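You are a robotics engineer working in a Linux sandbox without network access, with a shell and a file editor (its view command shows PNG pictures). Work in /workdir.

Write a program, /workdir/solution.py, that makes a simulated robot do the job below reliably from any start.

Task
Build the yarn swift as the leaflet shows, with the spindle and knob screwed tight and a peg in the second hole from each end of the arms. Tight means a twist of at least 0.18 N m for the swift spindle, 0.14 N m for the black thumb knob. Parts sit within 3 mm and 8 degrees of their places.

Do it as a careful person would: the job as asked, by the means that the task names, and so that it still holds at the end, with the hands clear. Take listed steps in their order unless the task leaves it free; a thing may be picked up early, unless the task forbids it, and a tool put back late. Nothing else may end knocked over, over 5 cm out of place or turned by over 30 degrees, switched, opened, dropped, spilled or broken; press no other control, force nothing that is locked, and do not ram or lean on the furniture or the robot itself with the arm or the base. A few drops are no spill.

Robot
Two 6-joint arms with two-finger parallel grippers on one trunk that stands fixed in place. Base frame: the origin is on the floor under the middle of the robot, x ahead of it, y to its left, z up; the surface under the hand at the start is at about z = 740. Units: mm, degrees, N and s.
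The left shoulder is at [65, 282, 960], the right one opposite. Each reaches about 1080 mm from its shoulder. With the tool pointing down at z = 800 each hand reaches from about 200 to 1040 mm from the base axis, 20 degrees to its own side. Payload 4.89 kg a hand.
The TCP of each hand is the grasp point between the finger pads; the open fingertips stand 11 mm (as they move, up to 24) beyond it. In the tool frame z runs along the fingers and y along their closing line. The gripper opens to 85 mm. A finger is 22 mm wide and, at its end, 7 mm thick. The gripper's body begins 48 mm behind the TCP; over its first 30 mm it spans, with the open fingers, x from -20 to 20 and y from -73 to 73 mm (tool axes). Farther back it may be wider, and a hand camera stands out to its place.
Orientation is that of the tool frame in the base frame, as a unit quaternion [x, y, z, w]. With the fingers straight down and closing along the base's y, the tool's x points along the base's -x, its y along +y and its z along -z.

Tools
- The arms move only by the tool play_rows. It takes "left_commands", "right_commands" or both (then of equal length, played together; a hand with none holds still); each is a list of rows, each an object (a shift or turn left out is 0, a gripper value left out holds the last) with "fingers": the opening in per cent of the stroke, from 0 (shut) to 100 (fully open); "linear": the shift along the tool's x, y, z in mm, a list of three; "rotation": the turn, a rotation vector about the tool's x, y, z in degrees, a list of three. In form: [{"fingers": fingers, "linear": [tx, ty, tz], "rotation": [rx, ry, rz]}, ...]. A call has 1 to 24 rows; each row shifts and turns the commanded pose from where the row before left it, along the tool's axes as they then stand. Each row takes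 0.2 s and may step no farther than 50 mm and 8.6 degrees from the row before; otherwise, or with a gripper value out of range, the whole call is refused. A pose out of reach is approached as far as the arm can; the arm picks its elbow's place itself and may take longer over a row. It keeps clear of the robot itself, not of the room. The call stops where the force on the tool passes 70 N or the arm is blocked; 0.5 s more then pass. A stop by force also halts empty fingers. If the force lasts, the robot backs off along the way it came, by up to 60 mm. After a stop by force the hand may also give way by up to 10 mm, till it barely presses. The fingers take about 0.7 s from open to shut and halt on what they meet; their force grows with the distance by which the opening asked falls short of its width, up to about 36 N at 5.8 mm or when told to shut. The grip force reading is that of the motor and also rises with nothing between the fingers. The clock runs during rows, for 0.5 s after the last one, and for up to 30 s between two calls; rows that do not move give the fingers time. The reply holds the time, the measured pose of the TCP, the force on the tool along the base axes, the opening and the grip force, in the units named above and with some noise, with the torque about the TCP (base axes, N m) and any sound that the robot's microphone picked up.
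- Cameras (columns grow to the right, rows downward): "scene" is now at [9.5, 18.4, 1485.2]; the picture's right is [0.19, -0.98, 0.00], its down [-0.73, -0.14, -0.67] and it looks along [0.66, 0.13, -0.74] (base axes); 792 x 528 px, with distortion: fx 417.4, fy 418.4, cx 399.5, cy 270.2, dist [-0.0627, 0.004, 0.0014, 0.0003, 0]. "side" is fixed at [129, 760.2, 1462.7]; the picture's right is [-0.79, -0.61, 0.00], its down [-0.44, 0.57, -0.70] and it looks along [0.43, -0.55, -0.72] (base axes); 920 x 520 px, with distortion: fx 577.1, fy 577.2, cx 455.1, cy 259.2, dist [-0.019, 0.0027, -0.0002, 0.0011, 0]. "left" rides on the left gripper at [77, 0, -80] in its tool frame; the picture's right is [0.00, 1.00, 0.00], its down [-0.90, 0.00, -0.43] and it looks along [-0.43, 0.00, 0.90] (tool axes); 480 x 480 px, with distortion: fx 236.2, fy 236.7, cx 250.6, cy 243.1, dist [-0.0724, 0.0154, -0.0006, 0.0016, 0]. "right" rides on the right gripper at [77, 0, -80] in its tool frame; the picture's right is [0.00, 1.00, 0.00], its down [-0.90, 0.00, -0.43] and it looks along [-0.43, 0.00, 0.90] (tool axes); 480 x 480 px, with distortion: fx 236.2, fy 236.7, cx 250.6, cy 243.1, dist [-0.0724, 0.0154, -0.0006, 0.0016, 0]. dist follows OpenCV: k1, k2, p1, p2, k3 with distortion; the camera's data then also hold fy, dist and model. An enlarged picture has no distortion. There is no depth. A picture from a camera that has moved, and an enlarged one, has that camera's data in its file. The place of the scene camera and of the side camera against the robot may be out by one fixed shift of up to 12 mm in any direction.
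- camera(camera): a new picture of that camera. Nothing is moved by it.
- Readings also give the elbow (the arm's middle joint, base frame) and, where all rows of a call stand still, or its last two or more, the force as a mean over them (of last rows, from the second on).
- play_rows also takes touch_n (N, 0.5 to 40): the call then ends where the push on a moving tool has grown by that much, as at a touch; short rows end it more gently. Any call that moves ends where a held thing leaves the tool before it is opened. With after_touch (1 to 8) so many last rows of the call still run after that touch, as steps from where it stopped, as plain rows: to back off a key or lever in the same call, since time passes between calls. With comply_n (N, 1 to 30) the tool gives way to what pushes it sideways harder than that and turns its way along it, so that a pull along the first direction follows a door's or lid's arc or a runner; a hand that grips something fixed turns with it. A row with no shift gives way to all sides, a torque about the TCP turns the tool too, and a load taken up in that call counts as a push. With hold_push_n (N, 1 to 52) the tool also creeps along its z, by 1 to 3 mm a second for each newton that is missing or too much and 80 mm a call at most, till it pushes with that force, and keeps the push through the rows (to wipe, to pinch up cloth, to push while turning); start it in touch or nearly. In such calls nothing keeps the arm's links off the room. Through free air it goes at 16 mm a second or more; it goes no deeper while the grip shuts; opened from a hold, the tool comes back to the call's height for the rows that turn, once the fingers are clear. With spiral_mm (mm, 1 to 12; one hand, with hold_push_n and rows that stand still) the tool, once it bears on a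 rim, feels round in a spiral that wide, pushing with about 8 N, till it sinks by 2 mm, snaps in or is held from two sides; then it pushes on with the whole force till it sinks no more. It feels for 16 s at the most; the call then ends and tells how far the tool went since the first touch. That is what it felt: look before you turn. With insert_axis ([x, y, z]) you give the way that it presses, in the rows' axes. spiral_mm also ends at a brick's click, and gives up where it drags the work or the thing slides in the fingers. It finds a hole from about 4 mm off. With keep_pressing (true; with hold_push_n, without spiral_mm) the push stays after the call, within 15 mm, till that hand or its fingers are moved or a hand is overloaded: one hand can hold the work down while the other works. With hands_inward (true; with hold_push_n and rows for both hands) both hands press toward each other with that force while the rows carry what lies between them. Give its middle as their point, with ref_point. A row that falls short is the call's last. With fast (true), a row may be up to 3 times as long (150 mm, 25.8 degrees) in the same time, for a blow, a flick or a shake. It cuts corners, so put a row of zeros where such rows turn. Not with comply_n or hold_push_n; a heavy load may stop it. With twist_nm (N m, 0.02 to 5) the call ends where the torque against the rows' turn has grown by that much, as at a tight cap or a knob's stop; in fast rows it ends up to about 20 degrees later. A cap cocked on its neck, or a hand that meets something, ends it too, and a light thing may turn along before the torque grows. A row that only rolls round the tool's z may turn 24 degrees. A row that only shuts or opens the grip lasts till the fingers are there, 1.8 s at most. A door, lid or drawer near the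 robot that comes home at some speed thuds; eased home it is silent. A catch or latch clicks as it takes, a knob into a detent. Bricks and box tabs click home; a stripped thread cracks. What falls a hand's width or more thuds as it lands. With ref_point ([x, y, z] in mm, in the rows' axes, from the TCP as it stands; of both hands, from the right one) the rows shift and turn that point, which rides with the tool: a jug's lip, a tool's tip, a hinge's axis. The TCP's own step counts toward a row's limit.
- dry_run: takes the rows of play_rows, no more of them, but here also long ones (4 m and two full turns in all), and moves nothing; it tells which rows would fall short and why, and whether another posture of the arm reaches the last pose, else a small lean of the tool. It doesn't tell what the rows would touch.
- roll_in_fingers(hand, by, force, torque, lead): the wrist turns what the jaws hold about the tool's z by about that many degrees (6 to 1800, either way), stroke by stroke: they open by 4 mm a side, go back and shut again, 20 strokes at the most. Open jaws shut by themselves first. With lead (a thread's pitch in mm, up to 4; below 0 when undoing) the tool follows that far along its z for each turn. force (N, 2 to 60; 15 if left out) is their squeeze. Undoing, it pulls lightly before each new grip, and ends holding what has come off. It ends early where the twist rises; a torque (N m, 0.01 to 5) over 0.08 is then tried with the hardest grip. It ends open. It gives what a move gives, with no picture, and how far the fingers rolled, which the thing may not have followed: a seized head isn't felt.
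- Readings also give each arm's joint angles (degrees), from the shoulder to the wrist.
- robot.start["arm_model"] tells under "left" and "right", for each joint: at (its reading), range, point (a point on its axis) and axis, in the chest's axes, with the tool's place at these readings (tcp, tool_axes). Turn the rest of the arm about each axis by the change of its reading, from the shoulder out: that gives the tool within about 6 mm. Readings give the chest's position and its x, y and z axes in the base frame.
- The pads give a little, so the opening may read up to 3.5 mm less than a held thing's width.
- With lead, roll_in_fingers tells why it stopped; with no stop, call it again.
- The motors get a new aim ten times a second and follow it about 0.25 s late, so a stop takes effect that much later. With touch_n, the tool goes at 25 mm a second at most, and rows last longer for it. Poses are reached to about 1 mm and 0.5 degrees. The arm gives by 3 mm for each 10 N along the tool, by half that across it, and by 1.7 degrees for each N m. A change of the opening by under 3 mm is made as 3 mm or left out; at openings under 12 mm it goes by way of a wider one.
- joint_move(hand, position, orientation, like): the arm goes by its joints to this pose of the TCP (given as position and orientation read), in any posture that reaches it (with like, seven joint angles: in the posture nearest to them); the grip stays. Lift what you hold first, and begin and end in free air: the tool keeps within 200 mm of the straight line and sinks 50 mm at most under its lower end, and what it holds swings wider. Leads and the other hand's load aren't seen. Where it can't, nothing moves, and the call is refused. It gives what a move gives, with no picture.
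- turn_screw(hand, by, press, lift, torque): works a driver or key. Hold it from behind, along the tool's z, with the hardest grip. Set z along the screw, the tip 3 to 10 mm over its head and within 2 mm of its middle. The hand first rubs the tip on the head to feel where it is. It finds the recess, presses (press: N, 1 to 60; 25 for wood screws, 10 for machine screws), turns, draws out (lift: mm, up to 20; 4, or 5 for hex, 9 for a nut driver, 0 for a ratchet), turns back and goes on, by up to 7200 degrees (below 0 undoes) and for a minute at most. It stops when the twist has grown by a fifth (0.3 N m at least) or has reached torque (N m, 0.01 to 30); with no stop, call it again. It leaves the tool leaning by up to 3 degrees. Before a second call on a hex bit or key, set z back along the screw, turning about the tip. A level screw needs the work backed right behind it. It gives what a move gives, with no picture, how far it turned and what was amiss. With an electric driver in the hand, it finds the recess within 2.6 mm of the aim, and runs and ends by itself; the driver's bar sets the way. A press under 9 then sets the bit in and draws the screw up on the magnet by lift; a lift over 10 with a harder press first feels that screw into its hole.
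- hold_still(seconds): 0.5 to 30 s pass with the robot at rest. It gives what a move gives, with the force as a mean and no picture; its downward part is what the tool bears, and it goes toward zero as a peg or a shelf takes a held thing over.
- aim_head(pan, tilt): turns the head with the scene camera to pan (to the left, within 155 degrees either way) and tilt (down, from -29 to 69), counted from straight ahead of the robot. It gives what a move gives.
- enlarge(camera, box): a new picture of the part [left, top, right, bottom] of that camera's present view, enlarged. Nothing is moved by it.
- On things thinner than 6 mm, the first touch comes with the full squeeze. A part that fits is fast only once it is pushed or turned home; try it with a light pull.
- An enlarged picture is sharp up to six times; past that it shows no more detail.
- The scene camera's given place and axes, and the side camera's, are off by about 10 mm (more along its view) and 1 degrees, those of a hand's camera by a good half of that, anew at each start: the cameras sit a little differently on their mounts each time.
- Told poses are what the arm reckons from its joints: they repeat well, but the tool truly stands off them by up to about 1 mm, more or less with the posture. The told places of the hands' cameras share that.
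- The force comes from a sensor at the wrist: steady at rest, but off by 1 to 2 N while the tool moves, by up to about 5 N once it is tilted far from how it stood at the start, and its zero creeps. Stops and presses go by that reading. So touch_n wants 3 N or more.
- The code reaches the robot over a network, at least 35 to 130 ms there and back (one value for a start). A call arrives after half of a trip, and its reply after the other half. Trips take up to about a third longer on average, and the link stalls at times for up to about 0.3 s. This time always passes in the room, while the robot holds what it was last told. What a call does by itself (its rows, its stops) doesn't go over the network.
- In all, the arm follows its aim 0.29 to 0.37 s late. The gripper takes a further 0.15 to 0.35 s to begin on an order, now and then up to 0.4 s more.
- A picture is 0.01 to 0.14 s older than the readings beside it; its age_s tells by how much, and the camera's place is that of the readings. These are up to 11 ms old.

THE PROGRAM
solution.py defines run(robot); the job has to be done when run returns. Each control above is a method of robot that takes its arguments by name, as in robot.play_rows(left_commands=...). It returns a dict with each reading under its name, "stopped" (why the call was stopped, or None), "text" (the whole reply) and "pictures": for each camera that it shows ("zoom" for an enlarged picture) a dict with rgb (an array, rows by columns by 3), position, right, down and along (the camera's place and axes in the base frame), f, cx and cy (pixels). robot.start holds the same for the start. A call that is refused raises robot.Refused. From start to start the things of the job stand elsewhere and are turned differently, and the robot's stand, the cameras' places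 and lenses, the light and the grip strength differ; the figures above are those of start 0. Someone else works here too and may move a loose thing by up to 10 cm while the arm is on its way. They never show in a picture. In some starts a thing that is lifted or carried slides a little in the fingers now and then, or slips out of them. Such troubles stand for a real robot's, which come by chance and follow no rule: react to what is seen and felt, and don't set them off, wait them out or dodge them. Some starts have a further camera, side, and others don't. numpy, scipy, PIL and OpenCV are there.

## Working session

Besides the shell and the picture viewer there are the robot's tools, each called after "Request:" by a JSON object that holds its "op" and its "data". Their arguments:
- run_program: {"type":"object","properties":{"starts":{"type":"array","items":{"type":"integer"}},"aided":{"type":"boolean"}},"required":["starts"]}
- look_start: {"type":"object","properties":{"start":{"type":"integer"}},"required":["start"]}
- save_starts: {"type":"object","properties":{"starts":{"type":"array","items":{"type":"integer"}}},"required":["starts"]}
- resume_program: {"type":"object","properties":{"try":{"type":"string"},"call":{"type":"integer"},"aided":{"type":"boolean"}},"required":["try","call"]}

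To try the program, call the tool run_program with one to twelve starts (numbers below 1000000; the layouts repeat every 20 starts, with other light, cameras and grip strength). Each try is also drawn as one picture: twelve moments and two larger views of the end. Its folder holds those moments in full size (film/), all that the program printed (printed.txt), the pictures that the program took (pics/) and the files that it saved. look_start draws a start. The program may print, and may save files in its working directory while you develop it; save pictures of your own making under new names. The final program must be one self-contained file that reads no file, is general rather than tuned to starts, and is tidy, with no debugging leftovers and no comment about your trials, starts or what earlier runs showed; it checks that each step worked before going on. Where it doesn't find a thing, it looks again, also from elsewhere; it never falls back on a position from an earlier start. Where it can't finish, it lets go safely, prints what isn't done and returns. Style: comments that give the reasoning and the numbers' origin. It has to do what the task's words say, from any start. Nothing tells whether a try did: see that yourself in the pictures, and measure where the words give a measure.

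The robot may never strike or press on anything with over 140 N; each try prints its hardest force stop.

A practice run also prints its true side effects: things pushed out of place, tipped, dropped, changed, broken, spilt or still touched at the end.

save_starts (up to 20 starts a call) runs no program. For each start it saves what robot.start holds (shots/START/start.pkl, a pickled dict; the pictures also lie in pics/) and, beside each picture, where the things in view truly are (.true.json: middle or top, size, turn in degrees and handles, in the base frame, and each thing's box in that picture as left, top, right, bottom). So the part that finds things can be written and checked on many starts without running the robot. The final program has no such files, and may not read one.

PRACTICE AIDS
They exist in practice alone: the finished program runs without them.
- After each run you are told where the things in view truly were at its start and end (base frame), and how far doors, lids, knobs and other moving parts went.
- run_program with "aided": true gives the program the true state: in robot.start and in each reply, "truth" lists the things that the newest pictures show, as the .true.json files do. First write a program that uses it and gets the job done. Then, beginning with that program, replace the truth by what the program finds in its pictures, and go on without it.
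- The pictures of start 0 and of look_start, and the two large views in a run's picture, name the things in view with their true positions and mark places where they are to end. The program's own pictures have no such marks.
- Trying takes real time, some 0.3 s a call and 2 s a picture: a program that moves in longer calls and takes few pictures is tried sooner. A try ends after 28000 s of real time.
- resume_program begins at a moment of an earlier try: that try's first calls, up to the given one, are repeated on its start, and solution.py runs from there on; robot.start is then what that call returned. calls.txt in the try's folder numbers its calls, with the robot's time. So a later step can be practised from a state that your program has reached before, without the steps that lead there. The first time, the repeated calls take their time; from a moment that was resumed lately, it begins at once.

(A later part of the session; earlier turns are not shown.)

Request:
{"op": "run_program", "data": {"starts": [208,209,210,211,212,213,214,215,216,217,218,219]}}

```text
start 208: the program ran to its end; ended at 1221 s after 780 calls; force stops 0; side effects: none; picture: runs/062_start208/film.png
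truly, at the start (base frame, mm): notched swift foot middle [649.0, 153.0, 752.0], turned -145.0 degrees; swift cross foot middle [645.0, 310.0, 758.0], turned 0.0 degrees; wooden spacer middle [576.0, -382.0, 754.0], turned 105.0 degrees; nylon bearing ring middle [489.0, -224.0, 750.0], turned 44.0 degrees; brass washer middle [561.0, -257.0, 750.0], turned -13.0 degrees; pale swift arm middle [621.0, 524.0, 754.0], turned -14.0 degrees; dark swift arm middle [645.0, 390.0, 755.0], turned 0.0 degrees; yarn peg middle [752.0, -168.0, 800.0], turned -89.0 degrees; yarn peg middle [753.0, -243.0, 800.0], turned -89.0 degrees; yarn peg middle [754.0, -318.0, 800.0], turned -89.0 degrees; yarn peg middle [674.0, -320.0, 800.0], turned -89.0 degrees; swift spindle middle [672.0, -170.0, 801.0], turned -89.0 degrees; black thumb knob middle [518.0, -318.0, 756.0], turned -25.0 degrees; parts board middle [638.0, -245.0, 754.0], turned -89.0 degrees; parts board middle [645.0, 390.0, 743.0], turned -90.0 degrees; leaflet middle [958.0, 215.0, 873.0], turned -89.0 degrees
truly, at the end (base frame, mm): notched swift foot middle [604.0, 57.0, 752.0], turned -135.0 degrees; swift cross foot middle [604.0, 57.0, 752.0], turned -45.0 degrees; wooden spacer middle [603.0, 57.0, 791.0], turned 103.0 degrees; nylon bearing ring middle [603.0, 57.0, 806.0], turned 42.0 degrees; brass washer middle [604.0, 57.0, 833.0], turned -16.0 degrees; pale swift arm middle [604.0, 56.0, 820.0], turned 43.0 degrees; dark swift arm middle [604.0, 56.0, 820.0], turned -47.0 degrees; yarn peg middle [698.0, 144.0, 866.0], turned -88.0 degrees; yarn peg middle [517.0, 150.0, 866.0], turned -88.0 degrees; yarn peg middle [692.0, -38.0, 866.0], turned -78.0 degrees; yarn peg middle [511.0, -31.0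, 866.0], turned -88.0 degrees; swift spindle middle [604.0, 57.0, 796.0], turned -107.0 degrees; black thumb knob middle [604.0, 57.0, 849.0], turned 93.0 degrees; parts board middle [645.0, 390.0, 743.0], turned -90.0 degrees; parts board middle [638.0, -245.0, 754.0], turned -89.0 degrees
done: lay the notched foot
done: fit the cross foot
the spindle is tight at 0.45 N m
done: screw in the spindle
done: slide on the spacer
done: slide on the nylon ring
done: slide on the pale arm
done: fit the dark arm
done: slide on the washer
the thumb knob is tight at 0.34 N m
done: screw on the knob
done: set the four pegs

start 209: the program ran to its end; ended at 1660 s after 1016 calls; force stops 0; side effects: none; picture: runs/062_start209/film.png
truly, at the start (base frame, mm): notched swift foot middle [647.0, 196.0, 752.0], turned -107.0 degrees; swift cross foot middle [642.0, 417.0, 758.0], turned -4.0 degrees; wooden spacer middle [537.0, -114.0, 757.0], turned -158.0 degrees; nylon bearing ring middle [678.0, -29.0, 748.0], turned 80.0 degrees; brass washer middle [479.0, -21.0, 744.0], turned -116.0 degrees; pale swift arm middle [655.0, 577.0, 755.0], turned -4.0 degrees; dark swift arm middle [649.0, 497.0, 755.0], turned -4.0 degrees; yarn peg middle [763.0, -86.0, 800.0], turned -91.0 degrees; yarn peg middle [762.0, -161.0, 800.0], turned -91.0 degrees; yarn peg middle [761.0, -236.0, 800.0], turned -91.0 degrees; yarn peg middle [681.0, -235.0, 800.0], turned -91.0 degrees; swift spindle middle [683.0, -85.0, 801.0], turned -91.0 degrees; black thumb knob middle [482.0, -245.0, 755.0], turned 145.0 degrees; parts board middle [647.0, -159.0, 754.0], turned -91.0 degrees; parts board middle [649.0, 497.0, 743.0], turned -94.0 degrees; leaflet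 middle [965.0, 318.0, 873.0], turned -93.0 degrees
truly, at the end (base frame, mm): notched swift foot middle [598.0, 179.0, 752.0], turned -142.0 degrees; swift cross foot middle [598.0, 179.0, 752.0], turned -51.0 degrees; wooden spacer middle [598.0, 179.0, 791.0], turned -172.0 degrees; nylon bearing ring middle [598.0, 178.0, 806.0], turned 20.0 degrees; brass washer middle [598.0, 178.0, 833.0], turned -78.0 degrees; pale swift arm middle [598.0, 178.0, 820.0], turned 40.0 degrees; dark swift arm middle [598.0, 178.0, 820.0], turned -52.0 degrees; yarn peg middle [697.0, 260.0, 866.0], turned 45.0 degrees; yarn peg middle [519.0, 279.0, 866.0], turned -74.0 degrees; yarn peg middle [499.0, 97.0, 866.0], turned -114.0 degrees; yarn peg middle [677.0, 78.0, 866.0], turned -42.0 degrees; swift spindle middle [598.0, 179.0, 796.0], turned -111.0 degrees; black thumb knob middle [598.0, 179.0, 849.0], turned -99.0 degrees; parts board middle [649.0, 497.0, 743.0], turned -94.0 degrees
the notched foot slipped out of the fingers; starting this step again
done: lay the notched foot
done: fit the cross foot
the spindle is tight at 0.40 N m
done: screw in the spindle
the spacer slipped out of the fingers; starting this step again
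the spacer is not in its place
done: slide on the spacer
done: slide on the nylon ring
done: slide on the pale arm
done: fit the dark arm
done: slide on the washer
the thumb knob is tight at 0.33 N m
done: screw on the knob
the peg catches in its hole; trying again
a peg has come out of its hole
the peg slipped out of the fingers; starting this step again
done: set the four pegs

start 210: the program ran to its end; ended at 1365 s after 851 calls; force stops 0; side effects: none; picture: runs/062_start210/film.png
truly, at the start (base frame, mm): notched swift foot middle [779.0, -111.0, 752.0], turned 23.0 degrees; swift cross foot middle [773.0, 190.0, 756.0], turned 5.0 degrees; wooden spacer middle [704.0, -251.0, 757.0], turned -138.0 degrees; nylon bearing ring middle [707.0, -320.0, 750.0], turned 77.0 degrees; brass washer middle [650.0, -477.0, 748.0], turned 163.0 degrees; pale swift arm middle [720.0, 391.0, 755.0], turned 6.0 degrees; dark swift arm middle [729.0, 312.0, 755.0], turned 6.0 degrees; yarn peg middle [860.0, -275.0, 800.0], turned -90.0 degrees; yarn peg middle [860.0, -350.0, 800.0], turned -90.0 degrees; yarn peg middle [860.0, -425.0, 800.0], turned -90.0 degrees; yarn peg middle [780.0, -425.0, 800.0], turned -90.0 degrees; swift spindle middle [780.0, -275.0, 801.0], turned -90.0 degrees; black thumb knob middle [579.0, -447.0, 754.0], turned 137.0 degrees; parts board middle [745.0, -350.0, 754.0], turned -90.0 degrees; parts board middle [729.0, 312.0, 743.0], turned -84.0 degrees
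truly, at the end (base frame, mm): notched swift foot middle [706.0, -5.0, 752.0], turned 40.0 degrees; swift cross foot middle [706.0, -5.0, 752.0], turned -49.0 degrees; wooden spacer middle [706.0, -5.0, 791.0], turned -143.0 degrees; nylon bearing ring middle [707.0, -6.0, 806.0], turned 76.0 degrees; brass washer middle [706.0, -6.0, 833.0], turned 71.0 degrees; pale swift arm middle [706.0, -5.0, 820.0], turned 39.0 degrees; dark swift arm middle [706.0, -6.0, 820.0], turned -50.0 degrees; yarn peg middle [807.0, 74.0, 866.0], turned -57.0 degrees; yarn peg middle [625.0, 93.0, 866.0], turned -90.0 degrees; yarn peg middle [788.0, -104.0, 866.0], turned -90.0 degrees; yarn peg middle [606.0, -85.0, 866.0], turned -90.0 degrees; swift spindle middle [706.0, -5.0, 796.0], turned -108.0 degrees; black thumb knob middle [706.0, -5.0, 849.0], turned -106.0 degrees; parts board middle [745.0, -350.0, 754.0], turned -90.0 degrees; parts board middle [729.0, 312.0, 743.0], turned -84.0 degrees
done: lay the notched foot
done: fit the cross foot
the spindle is tight at 0.44 N m
done: screw in the spindle
done: slide on the spacer
done: slide on the nylon ring
done: slide on the pale arm
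done: fit the dark arm
done: slide on the washer
the thumb knob is tight at 0.33 N m
done: screw on the knob
done: set the four pegs

start 211: the program ran to its end; ended at 1183 s after 729 calls; force stops 0; side effects: none; picture: runs/062_start211/film.png
truly, at the start (base frame, mm): notched swift foot middle [726.0, 231.0, 752.0], turned -4.0 degrees; swift cross foot middle [759.0, 365.0, 757.0], turned 157.0 degrees; wooden spacer middle [596.0, -125.0, 757.0], turned -164.0 degrees; nylon bearing ring middle [592.0, -63.0, 750.0], turned -12.0 degrees; brass washer middle [593.0, -282.0, 744.0], turned 98.0 degrees; pale swift arm middle [760.0, 623.0, 753.0], turned 6.0 degrees; dark swift arm middle [745.0, 490.0, 755.0], turned 0.0 degrees; yarn peg middle [849.0, -63.0, 800.0], turned -97.0 degrees; yarn peg middle [839.0, -138.0, 800.0], turned -97.0 degrees; yarn peg middle [830.0, -212.0, 800.0], turned -97.0 degrees; yarn peg middle [751.0, -202.0, 800.0], turned -97.0 degrees; swift spindle middle [769.0, -53.0, 801.0], turned -97.0 degrees; black thumb knob middle [608.0, -211.0, 756.0], turned -3.0 degrees; parts board middle [745.0, 490.0, 743.0], turned -90.0 degrees; parts board middle [725.0, -123.0, 754.0], turned -97.0 degrees
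truly, at the end (base frame, mm): notched swift foot middle [669.0, 135.0, 752.0], turned -46.0 degrees; swift cross foot middle [670.0, 135.0, 752.0], turned -136.0 degrees; wooden spacer middle [669.0, 136.0, 791.0], turned -167.0 degrees; nylon bearing ring middle [669.0, 135.0, 806.0], turned -14.0 degrees; brass washer middle [669.0, 135.0, 833.0], turned 97.0 degrees; pale swift arm middle [670.0, 135.0, 820.0], turned -48.0 degrees; dark swift arm middle [670.0, 135.0, 820.0], turned 42.0 degrees; yarn peg middle [764.0, 222.0, 866.0], turned -59.0 degrees; yarn peg middle [583.0, 230.0, 866.0], turned -100.0 degrees; yarn peg middle [575.0, 49.0, 866.0], turned -99.0 degrees; yarn peg middle [756.0, 40.0, 866.0], turned -101.0 degrees; swift spindle middle [669.0, 135.0, 796.0], turned -119.0 degrees; black thumb knob middle [669.0, 135.0, 849.0], turned 115.0 degrees; parts board middle [745.0, 490.0, 743.0], turned -90.0 degrees
done: lay the notched foot
done: fit the cross foot
the spindle is tight at 0.48 N m
done: screw in the spindle
done: slide on the spacer
done: slide on the nylon ring
done: slide on the pale arm
done: fit the dark arm
done: slide on the washer
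the thumb knob is tight at 0.34 N m
done: screw on the knob
done: set the four pegs

start 212: the program ran to its end; ended at 1200 s after 758 calls; force stops 0; side effects: none; picture: runs/062_start212/film.png
truly, at the start (base frame, mm): notched swift foot middle [698.0, 4.0, 752.0], turned -156.0 degrees; swift cross foot middle [678.0, 193.0, 758.0], turned 165.0 degrees; wooden spacer middle [572.0, -407.0, 757.0], turned 160.0 degrees; nylon bearing ring middle [633.0, -297.0, 750.0], turned -95.0 degrees; brass washer middle [547.0, -460.0, 750.0], turned 81.0 degrees; pale swift arm middle [688.0, 368.0, 755.0], turned -5.0 degrees; dark swift arm middle [682.0, 288.0, 755.0], turned -5.0 degrees; yarn peg middle [810.0, -275.0, 800.0], turned -90.0 degrees; yarn peg middle [810.0, -350.0, 800.0], turned -90.0 degrees; yarn peg middle [810.0, -425.0, 800.0], turned -90.0 degrees; yarn peg middle [730.0, -425.0, 800.0], turned -90.0 degrees; swift spindle middle [730.0, -275.0, 801.0], turned -90.0 degrees; black thumb knob middle [719.0, -479.0, 753.0], turned 35.0 degrees; parts board middle [695.0, -350.0, 754.0], turned -90.0 degrees; parts board middle [682.0, 288.0, 743.0], turned -95.0 degrees
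truly, at the end (base frame, mm): notched swift foot middle [652.0, -40.0, 752.0], turned -146.0 degrees; swift cross foot middle [652.0, -40.0, 752.0], turned 125.0 degrees; wooden spacer middle [653.0, -40.0, 791.0], turned 161.0 degrees; nylon bearing ring middle [652.0, -39.0, 806.0], turned -98.0 degrees; brass washer middle [652.0, -40.0, 833.0], turned 79.0 degrees; pale swift arm middle [653.0, -40.0, 820.0], turned 32.0 degrees; dark swift arm middle [653.0, -40.0, 820.0], turned -57.0 degrees; yarn peg middle [761.0, 28.0, 866.0], turned -89.0 degrees; yarn peg middle [582.0, 68.0, 866.0], turned -90.0 degrees; yarn peg middle [723.0, -147.0, 866.0], turned -90.0 degrees; yarn peg middle [544.0, -108.0, 866.0], turned -90.0 degrees; swift spindle middle [652.0, -40.0, 796.0], turned -114.0 degrees; black thumb knob middle [652.0, -40.0, 849.0], turned -152.0 degrees; parts board middle [695.0, -350.0, 754.0], turned -90.0 degrees; parts board middle [682.0, 288.0, 743.0], turned -95.0 degrees
done: lay the notched foot
done: fit the cross foot
the spindle is tight at 0.50 N m
done: screw in the spindle
done: slide on the spacer
done: slide on the nylon ring
done: slide on the pale arm
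done: fit the dark arm
done: slide on the washer
the thumb knob stopped 4 mm short; trying again
the thumb knob is tight at 0.31 N m
done: screw on the knob
done: set the four pegs

start 213: the program ran to its end; ended at 1199 s after 774 calls; force stops 0; side effects: none; picture: runs/062_start213/film.png
truly, at the start (base frame, mm): notched swift foot middle [669.0, -61.0, 752.0], turned 96.0 degrees; swift cross foot middle [589.0, 188.0, 758.0], turned 11.0 degrees; wooden spacer middle [612.0, -389.0, 757.0], turned 164.0 degrees; nylon bearing ring middle [482.0, -320.0, 749.0], turned 122.0 degrees; brass washer middle [576.0, -217.0, 744.0], turned -101.0 degrees; pale swift arm middle [675.0, 424.0, 753.0], turned 2.0 degrees; dark swift arm middle [626.0, 291.0, 755.0], turned -2.0 degrees; yarn peg middle [760.0, -275.0, 800.0], turned -90.0 degrees; yarn peg middle [760.0, -350.0, 800.0], turned -90.0 degrees; yarn peg middle [760.0, -425.0, 800.0], turned -90.0 degrees; yarn peg middle [680.0, -425.0, 800.0], turned -90.0 degrees; swift spindle middle [680.0, -275.0, 801.0], turned -90.0 degrees; black thumb knob middle [538.0, -456.0, 756.0], turned 39.0 degrees; parts board middle [645.0, -350.0, 754.0], turned -90.0 degrees; parts board middle [626.0, 291.0, 743.0], turned -92.0 degrees
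truly, at the end (base frame, mm): notched swift foot middle [601.0, -33.0, 752.0], turned 132.0 degrees; swift cross foot middle [601.0, -33.0, 752.0], turned 43.0 degrees; wooden spacer middle [601.0, -32.0, 791.0], turned 163.0 degrees; nylon bearing ring middle [601.0, -32.0, 806.0], turned 122.0 degrees; brass washer middle [601.0, -32.0, 833.0], turned 168.0 degrees; pale swift arm middle [602.0, -32.0, 820.0], turned -47.0 degrees; dark swift arm middle [602.0, -32.0, 820.0], turned 43.0 degrees; yarn peg middle [696.0, 55.0, 866.0], turned -91.0 degrees; yarn peg middle [515.0, 62.0, 866.0], turned -91.0 degrees; yarn peg middle [688.0, -127.0, 866.0], turned -91.0 degrees; yarn peg middle [508.0, -119.0, 866.0], turned -91.0 degrees; swift spindle middle [601.0, -33.0, 796.0], turned -123.0 degrees; black thumb knob middle [601.0, -33.0, 849.0], turned 158.0 degrees; parts board middle [645.0, -350.0, 754.0], turned -90.0 degrees; parts board middle [626.0, 291.0, 743.0], turned -92.0 degrees
done: lay the notched foot
done: fit the cross foot
the spindle is tight at 0.47 N m
done: screw in the spindle
done: slide on the spacer
done: slide on the nylon ring
done: slide on the pale arm
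done: fit the dark arm
done: slide on the washer
the thumb knob is tight at 0.33 N m
done: screw on the knob
done: set the four pegs

start 214: the program ran to its end; ended at 1271 s after 824 calls; force stops 0; side effects: none; picture: runs/062_start214/film.png
truly, at the start (base frame, mm): notched swift foot middle [563.0, 96.0, 752.0], turned -112.0 degrees; swift cross foot middle [599.0, 312.0, 758.0], turned 0.0 degrees; wooden spacer middle [476.0, -340.0, 757.0], turned -14.0 degrees; nylon bearing ring middle [554.0, -133.0, 750.0], turned 147.0 degrees; brass washer middle [423.0, -261.0, 744.0], turned 87.0 degrees; pale swift arm middle [598.0, 472.0, 755.0], turned 0.0 degrees; dark swift arm middle [598.0, 392.0, 755.0], turned 0.0 degrees; yarn peg middle [710.0, -175.0, 800.0], turned -90.0 degrees; yarn peg middle [710.0, -250.0, 800.0], turned -90.0 degrees; yarn peg middle [710.0, -325.0, 800.0], turned -90.0 degrees; yarn peg middle [630.0, -325.0, 800.0], turned -90.0 degrees; swift spindle middle [630.0, -175.0, 801.0], turned -90.0 degrees; black thumb knob middle [531.0, -343.0, 756.0], turned -82.0 degrees; parts board middle [595.0, -250.0, 754.0], turned -90.0 degrees; parts board middle [598.0, 392.0, 743.0], turned -90.0 degrees; leaflet middle [924.0, 175.0, 873.0], turned -82.0 degrees
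truly, at the end (base frame, mm): notched swift foot middle [554.0, 51.0, 752.0], turned -138.0 degrees; swift cross foot middle [554.0, 51.0, 752.0], turned -48.0 degrees; wooden spacer middle [554.0, 51.0, 791.0], turned -21.0 degrees; nylon bearing ring middle [553.0, 51.0, 806.0], turned 142.0 degrees; brass washer middle [553.0, 51.0, 833.0], turned 84.0 degrees; pale swift arm middle [553.0, 51.0, 820.0], turned 41.0 degrees; dark swift arm middle [553.0, 51.0, 820.0], turned -49.0 degrees; yarn peg middle [651.0, 134.0, 866.0], turned -90.0 degrees; yarn peg middle [468.0, 147.0, 866.0], turned -89.0 degrees; yarn peg middle [638.0, -45.0, 866.0], turned -90.0 degrees; yarn peg middle [456.0, -32.0, 866.0], turned -90.0 degrees; swift spindle middle [554.0, 51.0, 796.0], turned -107.0 degrees; black thumb knob middle [554.0, 51.0, 849.0], turned 31.0 degrees; parts board middle [598.0, 392.0, 743.0], turned -90.0 degrees; parts board middle [595.0, -250.0, 754.0], turned -90.0 degrees
the notched foot is no longer where it was seen; starting this step again
done: lay the notched foot
done: fit the cross foot
the spindle is tight at 0.40 N m
done: screw in the spindle
done: slide on the spacer
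done: slide on the nylon ring
done: slide on the pale arm
done: fit the dark arm
done: slide on the washer
the thumb knob is tight at 0.35 N m
done: screw on the knob
done: set the four pegs

start 215: the program ran to its end; ended at 1358 s after 876 calls; force stops 0; side effects: none; picture: runs/062_start215/film.png
truly, at the start (base frame, mm): notched swift foot middle [661.0, 119.0, 752.0], turned -70.0 degrees; swift cross foot middle [616.0, 350.0, 758.0], turned -10.0 degrees; wooden spacer middle [481.0, -191.0, 756.0], turned 11.0 degrees; nylon bearing ring middle [611.0, -70.0, 748.0], turned 157.0 degrees; brass washer middle [514.0, -125.0, 750.0], turned 102.0 degrees; pale swift arm middle [644.0, 507.0, 755.0], turned -10.0 degrees; dark swift arm middle [630.0, 429.0, 755.0], turned -10.0 degrees; yarn peg middle [760.0, -125.0, 800.0], turned -90.0 degrees; yarn peg middle [760.0, -200.0, 800.0], turned -90.0 degrees; yarn peg middle [760.0, -275.0, 800.0], turned -90.0 degrees; yarn peg middle [680.0, -275.0, 800.0], turned -90.0 degrees; swift spindle middle [680.0, -125.0, 801.0], turned -90.0 degrees; black thumb knob middle [589.0, -267.0, 756.0], turned -169.0 degrees; parts board middle [645.0, -200.0, 754.0], turned -90.0 degrees; parts board middle [630.0, 429.0, 743.0], turned -100.0 degrees; leaflet middle [951.0, 210.0, 873.0], turned -89.0 degrees
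truly, at the end (base frame, mm): notched swift foot middle [600.0, 101.0, 752.0], turned -80.0 degrees; swift cross foot middle [600.0, 101.0, 752.0], turned 11.0 degrees; wooden spacer middle [601.0, 101.0, 791.0], turned 8.0 degrees; nylon bearing ring middle [601.0, 101.0, 806.0], turned -120.0 degrees; brass washer middle [600.0, 100.0, 833.0], turned 99.0 degrees; pale swift arm middle [600.0, 101.0, 820.0], turned -81.0 degrees; dark swift arm middle [600.0, 101.0, 820.0], turned 9.0 degrees; yarn peg middle [580.0, 228.0, 866.0], turned -77.0 degrees; yarn peg middle [727.0, 120.0, 866.0], turned -90.0 degrees; yarn peg middle [473.0, 82.0, 866.0], turned -90.0 degrees; yarn peg middle [619.0, -26.0, 866.0], turned -75.0 degrees; swift spindle middle [600.0, 101.0, 796.0], turned -135.0 degrees; black thumb knob middle [600.0, 101.0, 849.0], turned -52.0 degrees; parts board middle [630.0, 429.0, 743.0], turned -100.0 degrees; parts board middle [645.0, -200.0, 754.0], turned -90.0 degrees
done: lay the notched foot
done: fit the cross foot
the spindle is not tight yet
the spindle is tight at 0.29 N m
done: screw in the spindle
done: slide on the spacer
done: slide on the nylon ring
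done: slide on the pale arm
done: fit the dark arm
done: slide on the washer
the thumb knob is tight at 0.27 N m
done: screw on the knob
done: set the four pegs

start 216: the program ran to its end; ended at 1392 s after 856 calls; force stops 0; side effects: none; picture: runs/062_start216/film.png
truly, at the start (base frame, mm): notched swift foot middle [596.0, 218.0, 752.0], turned 178.0 degrees; swift cross foot middle [605.0, 308.0, 758.0], turned 3.0 degrees; wooden spacer middle [446.0, -277.0, 757.0], turned 33.0 degrees; nylon bearing ring middle [630.0, -118.0, 748.0], turned -159.0 degrees; brass washer middle [694.0, -383.0, 744.0], turned 109.0 degrees; pale swift arm middle [597.0, 468.0, 755.0], turned 3.0 degrees; dark swift arm middle [601.0, 388.0, 755.0], turned 3.0 degrees; yarn peg middle [710.0, -175.0, 800.0], turned -90.0 degrees; yarn peg middle [710.0, -250.0, 800.0], turned -90.0 degrees; yarn peg middle [710.0, -325.0, 800.0], turned -90.0 degrees; yarn peg middle [630.0, -325.0, 800.0], turned -90.0 degrees; swift spindle middle [630.0, -175.0, 801.0], turned -90.0 degrees; black thumb knob middle [467.0, -375.0, 754.0], turned 79.0 degrees; parts board middle [595.0, -250.0, 754.0], turned -90.0 degrees; parts board middle [601.0, 388.0, 743.0], turned -87.0 degrees; leaflet middle [918.0, 201.0, 873.0], turned -90.0 degrees
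truly, at the end (base frame, mm): notched swift foot middle [569.0, 52.0, 752.0], turned 133.0 degrees; swift cross foot middle [569.0, 52.0, 752.0], turned 44.0 degrees; wooden spacer middle [569.0, 52.0, 791.0], turned 33.0 degrees; nylon bearing ring middle [569.0, 52.0, 806.0], turned 167.0 degrees; brass washer middle [569.0, 53.0, 833.0], turned 18.0 degrees; pale swift arm middle [570.0, 52.0, 820.0], turned -47.0 degrees; dark swift arm middle [569.0, 52.0, 820.0], turned 43.0 degrees; yarn peg middle [663.0, 139.0, 866.0], turned -90.0 degrees; yarn peg middle [483.0, 146.0, 866.0], turned -90.0 degrees; yarn peg middle [476.0, -35.0, 866.0], turned -90.0 degrees; yarn peg middle [656.0, -42.0, 866.0], turned -89.0 degrees; swift spindle middle [569.0, 52.0, 796.0], turned -105.0 degrees; black thumb knob middle [569.0, 52.0, 849.0], turned 128.0 degrees; parts board middle [601.0, 388.0, 743.0], turned -87.0 degrees; parts board middle [595.0, -250.0, 754.0], turned -90.0 degrees
the notched foot slipped out of the fingers; starting this step again
the notched foot is not in its place
done: lay the notched foot
done: fit the cross foot
the spindle is tight at 0.44 N m
done: screw in the spindle
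done: slide on the spacer
done: slide on the nylon ring
done: slide on the pale arm
done: fit the dark arm
the brass washer lies so that it cannot be taken; starting this step again
the brass washer lies so that it cannot be taken; starting this step again
done: slide on the washer
the thumb knob is tight at 0.32 N m
done: screw on the knob
done: set the four pegs

start 217: the program ran to its end; ended at 1283 s after 845 calls; force stops 0; side effects: none; picture: runs/062_start217/film.png
truly, at the start (base frame, mm): notched swift foot middle [668.0, 5.0, 752.0], turned -11.0 degrees; swift cross foot middle [688.0, 284.0, 758.0], turned 2.0 degrees; wooden spacer middle [580.0, -236.0, 757.0], turned 90.0 degrees; nylon bearing ring middle [531.0, -143.0, 749.0], turned -13.0 degrees; brass washer middle [547.0, -300.0, 750.0], turned -59.0 degrees; pale swift arm middle [681.0, 444.0, 755.0], turned 2.0 degrees; dark swift arm middle [684.0, 364.0, 755.0], turned 2.0 degrees; yarn peg middle [810.0, -175.0, 800.0], turned -90.0 degrees; yarn peg middle [810.0, -250.0, 800.0], turned -90.0 degrees; yarn peg middle [810.0, -325.0, 800.0], turned -90.0 degrees; yarn peg middle [730.0, -325.0, 800.0], turned -90.0 degrees; swift spindle middle [730.0, -175.0, 801.0], turned -90.0 degrees; black thumb knob middle [668.0, -383.0, 753.0], turned 121.0 degrees; parts board middle [684.0, 364.0, 743.0], turned -88.0 degrees; parts board middle [695.0, -250.0, 754.0], turned -90.0 degrees; leaflet middle [991.0, 120.0, 873.0], turned -87.0 degrees
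truly, at the end (base frame, mm): notched swift foot middle [652.0, 59.0, 752.0], turned -48.0 degrees; swift cross foot middle [652.0, 59.0, 752.0], turned 42.0 degrees; wooden spacer middle [652.0, 58.0, 791.0], turned 84.0 degrees; nylon bearing ring middle [652.0, 59.0, 806.0], turned -17.0 degrees; brass washer middle [652.0, 58.0, 833.0], turned -61.0 degrees; pale swift arm middle [652.0, 58.0, 820.0], turned -49.0 degrees; dark swift arm middle [652.0, 58.0, 820.0], turned 41.0 degrees; yarn peg middle [749.0, 143.0, 866.0], turned -50.0 degrees; yarn peg middle [568.0, 154.0, 866.0], turned -79.0 degrees; yarn peg middle [737.0, -38.0, 866.0], turned -89.0 degrees; yarn peg middle [557.0, -26.0, 866.0], turned -90.0 degrees; swift spindle middle [652.0, 59.0, 796.0], turned -102.0 degrees; black thumb knob middle [652.0, 59.0, 849.0], turned -125.0 degrees; parts board middle [684.0, 364.0, 743.0], turned -88.0 degrees; parts board middle [695.0, -250.0, 754.0], turned -90.0 degrees
done: lay the notched foot
done: fit the cross foot
the spindle is tight at 0.45 N m
done: screw in the spindle
done: slide on the spacer
done: slide on the nylon ring
done: slide on the pale arm
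the dark arm slipped out of the fingers; starting this step again
the dark arm is not in its place
done: fit the dark arm
done: slide on the washer
the thumb knob is tight at 0.32 N m
done: screw on the knob
done: set the four pegs

start 218: the program ran to its end; ended at 1213 s after 794 calls; force stops 0; side effects: none; picture: runs/062_start218/film.png
truly, at the start (base frame, mm): notched swift foot middle [653.0, 14.0, 752.0], turned -163.0 degrees; swift cross foot middle [674.0, 309.0, 756.0], turned 4.0 degrees; wooden spacer middle [601.0, -159.0, 757.0], turned 170.0 degrees; nylon bearing ring middle [483.0, -230.0, 750.0], turned 34.0 degrees; brass washer middle [565.0, -251.0, 750.0], turned 173.0 degrees; pale swift arm middle [617.0, 513.0, 755.0], turned 9.0 degrees; dark swift arm middle [630.0, 434.0, 755.0], turned 9.0 degrees; yarn peg middle [760.0, -125.0, 800.0], turned -90.0 degrees; yarn peg middle [760.0, -200.0, 800.0], turned -90.0 degrees; yarn peg middle [760.0, -275.0, 800.0], turned -90.0 degrees; yarn peg middle [680.0, -275.0, 800.0], turned -90.0 degrees; swift spindle middle [680.0, -125.0, 801.0], turned -90.0 degrees; black thumb knob middle [605.0, -332.0, 753.0], turned -104.0 degrees; parts board middle [630.0, 434.0, 743.0], turned -81.0 degrees; parts board middle [645.0, -200.0, 754.0], turned -90.0 degrees; leaflet middle [973.0, 214.0, 873.0], turned -83.0 degrees
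truly, at the end (base frame, mm): notched swift foot middle [603.0, 101.0, 752.0], turned -138.0 degrees; swift cross foot middle [603.0, 101.0, 752.0], turned -48.0 degrees; wooden spacer middle [603.0, 100.0, 791.0], turned 165.0 degrees; nylon bearing ring middle [603.0, 100.0, 806.0], turned 31.0 degrees; brass washer middle [603.0, 101.0, 833.0], turned 172.0 degrees; pale swift arm middle [602.0, 100.0, 820.0], turned 40.0 degrees; dark swift arm middle [602.0, 100.0, 820.0], turned -48.0 degrees; yarn peg middle [700.0, 183.0, 866.0], turned -46.0 degrees; yarn peg middle [517.0, 196.0, 866.0], turned -90.0 degrees; yarn peg middle [688.0, 4.0, 866.0], turned -90.0 degrees; yarn peg middle [505.0, 17.0, 866.0], turned -90.0 degrees; swift spindle middle [603.0, 101.0, 796.0], turned -108.0 degrees; black thumb knob middle [603.0, 101.0, 849.0], turned 34.0 degrees; parts board middle [630.0, 434.0, 743.0], turned -81.0 degrees; parts board middle [645.0, -200.0, 754.0], turned -90.0 degrees
done: lay the notched foot
done: fit the cross foot
the spindle is tight at 0.48 N m
done: screw in the spindle
done: slide on the spacer
done: slide on the nylon ring
done: slide on the pale arm
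done: fit the dark arm
done: slide on the washer
the thumb knob is tight at 0.38 N m
done: screw on the knob
done: set the four pegs

start 219: the program ran to its end; ended at 1233 s after 741 calls; force stops 0; side effects: none; picture: runs/062_start219/film.png
truly, at the start (base frame, mm): notched swift foot middle [624.0, -12.0, 752.0], turned -178.0 degrees; swift cross foot middle [627.0, 363.0, 758.0], turned 0.0 degrees; wooden spacer middle [585.0, -242.0, 757.0], turned 38.0 degrees; nylon bearing ring middle [552.0, -169.0, 750.0], turned -79.0 degrees; brass washer middle [737.0, -332.0, 744.0], turned 6.0 degrees; pale swift arm middle [655.0, 561.0, 755.0], turned -4.0 degrees; dark swift arm middle [626.0, 443.0, 755.0], turned 0.0 degrees; yarn peg middle [760.0, -125.0, 800.0], turned -90.0 degrees; yarn peg middle [760.0, -200.0, 800.0], turned -90.0 degrees; yarn peg middle [760.0, -275.0, 800.0], turned -90.0 degrees; yarn peg middle [680.0, -275.0, 800.0], turned -90.0 degrees; swift spindle middle [680.0, -125.0, 801.0], turned -90.0 degrees; black thumb knob middle [479.0, -267.0, 754.0], turned 46.0 degrees; parts board middle [645.0, -200.0, 754.0], turned -90.0 degrees; parts board middle [626.0, 443.0, 743.0], turned -90.0 degrees
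truly, at the end (base frame, mm): notched swift foot middle [600.0, 103.0, 752.0], turned -137.0 degrees; swift cross foot middle [600.0, 103.0, 752.0], turned -46.0 degrees; wooden spacer middle [600.0, 103.0, 791.0], turned 32.0 degrees; nylon bearing ring middle [600.0, 103.0, 806.0], turned -81.0 degrees; brass washer middle [600.0, 103.0, 833.0], turned -84.0 degrees; pale swift arm middle [600.0, 102.0, 820.0], turned 42.0 degrees; dark swift arm middle [600.0, 102.0, 820.0], turned -47.0 degrees; yarn peg middle [695.0, 189.0, 866.0], turned -46.0 degrees; yarn peg middle [512.0, 196.0, 866.0], turned -90.0 degrees; yarn peg middle [688.0, 9.0, 866.0], turned -90.0 degrees; yarn peg middle [505.0, 16.0, 866.0], turned -90.0 degrees; swift spindle middle [600.0, 103.0, 796.0], turned -106.0 degrees; black thumb knob middle [600.0, 103.0, 849.0], turned 153.0 degrees; parts board middle [626.0, 443.0, 743.0], turned -90.0 degrees; parts board middle [645.0, -200.0, 754.0], turned -90.0 degrees
done: lay the notched foot
done: fit the cross foot
the spindle is tight at 0.51 N m
done: screw in the spindle
done: slide on the spacer
done: slide on the nylon ring
done: slide on the pale arm
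done: fit the dark arm
done: slide on the washer
the thumb knob is tight at 0.34 N m
done: screw on the knob
done: set the four pegs
```

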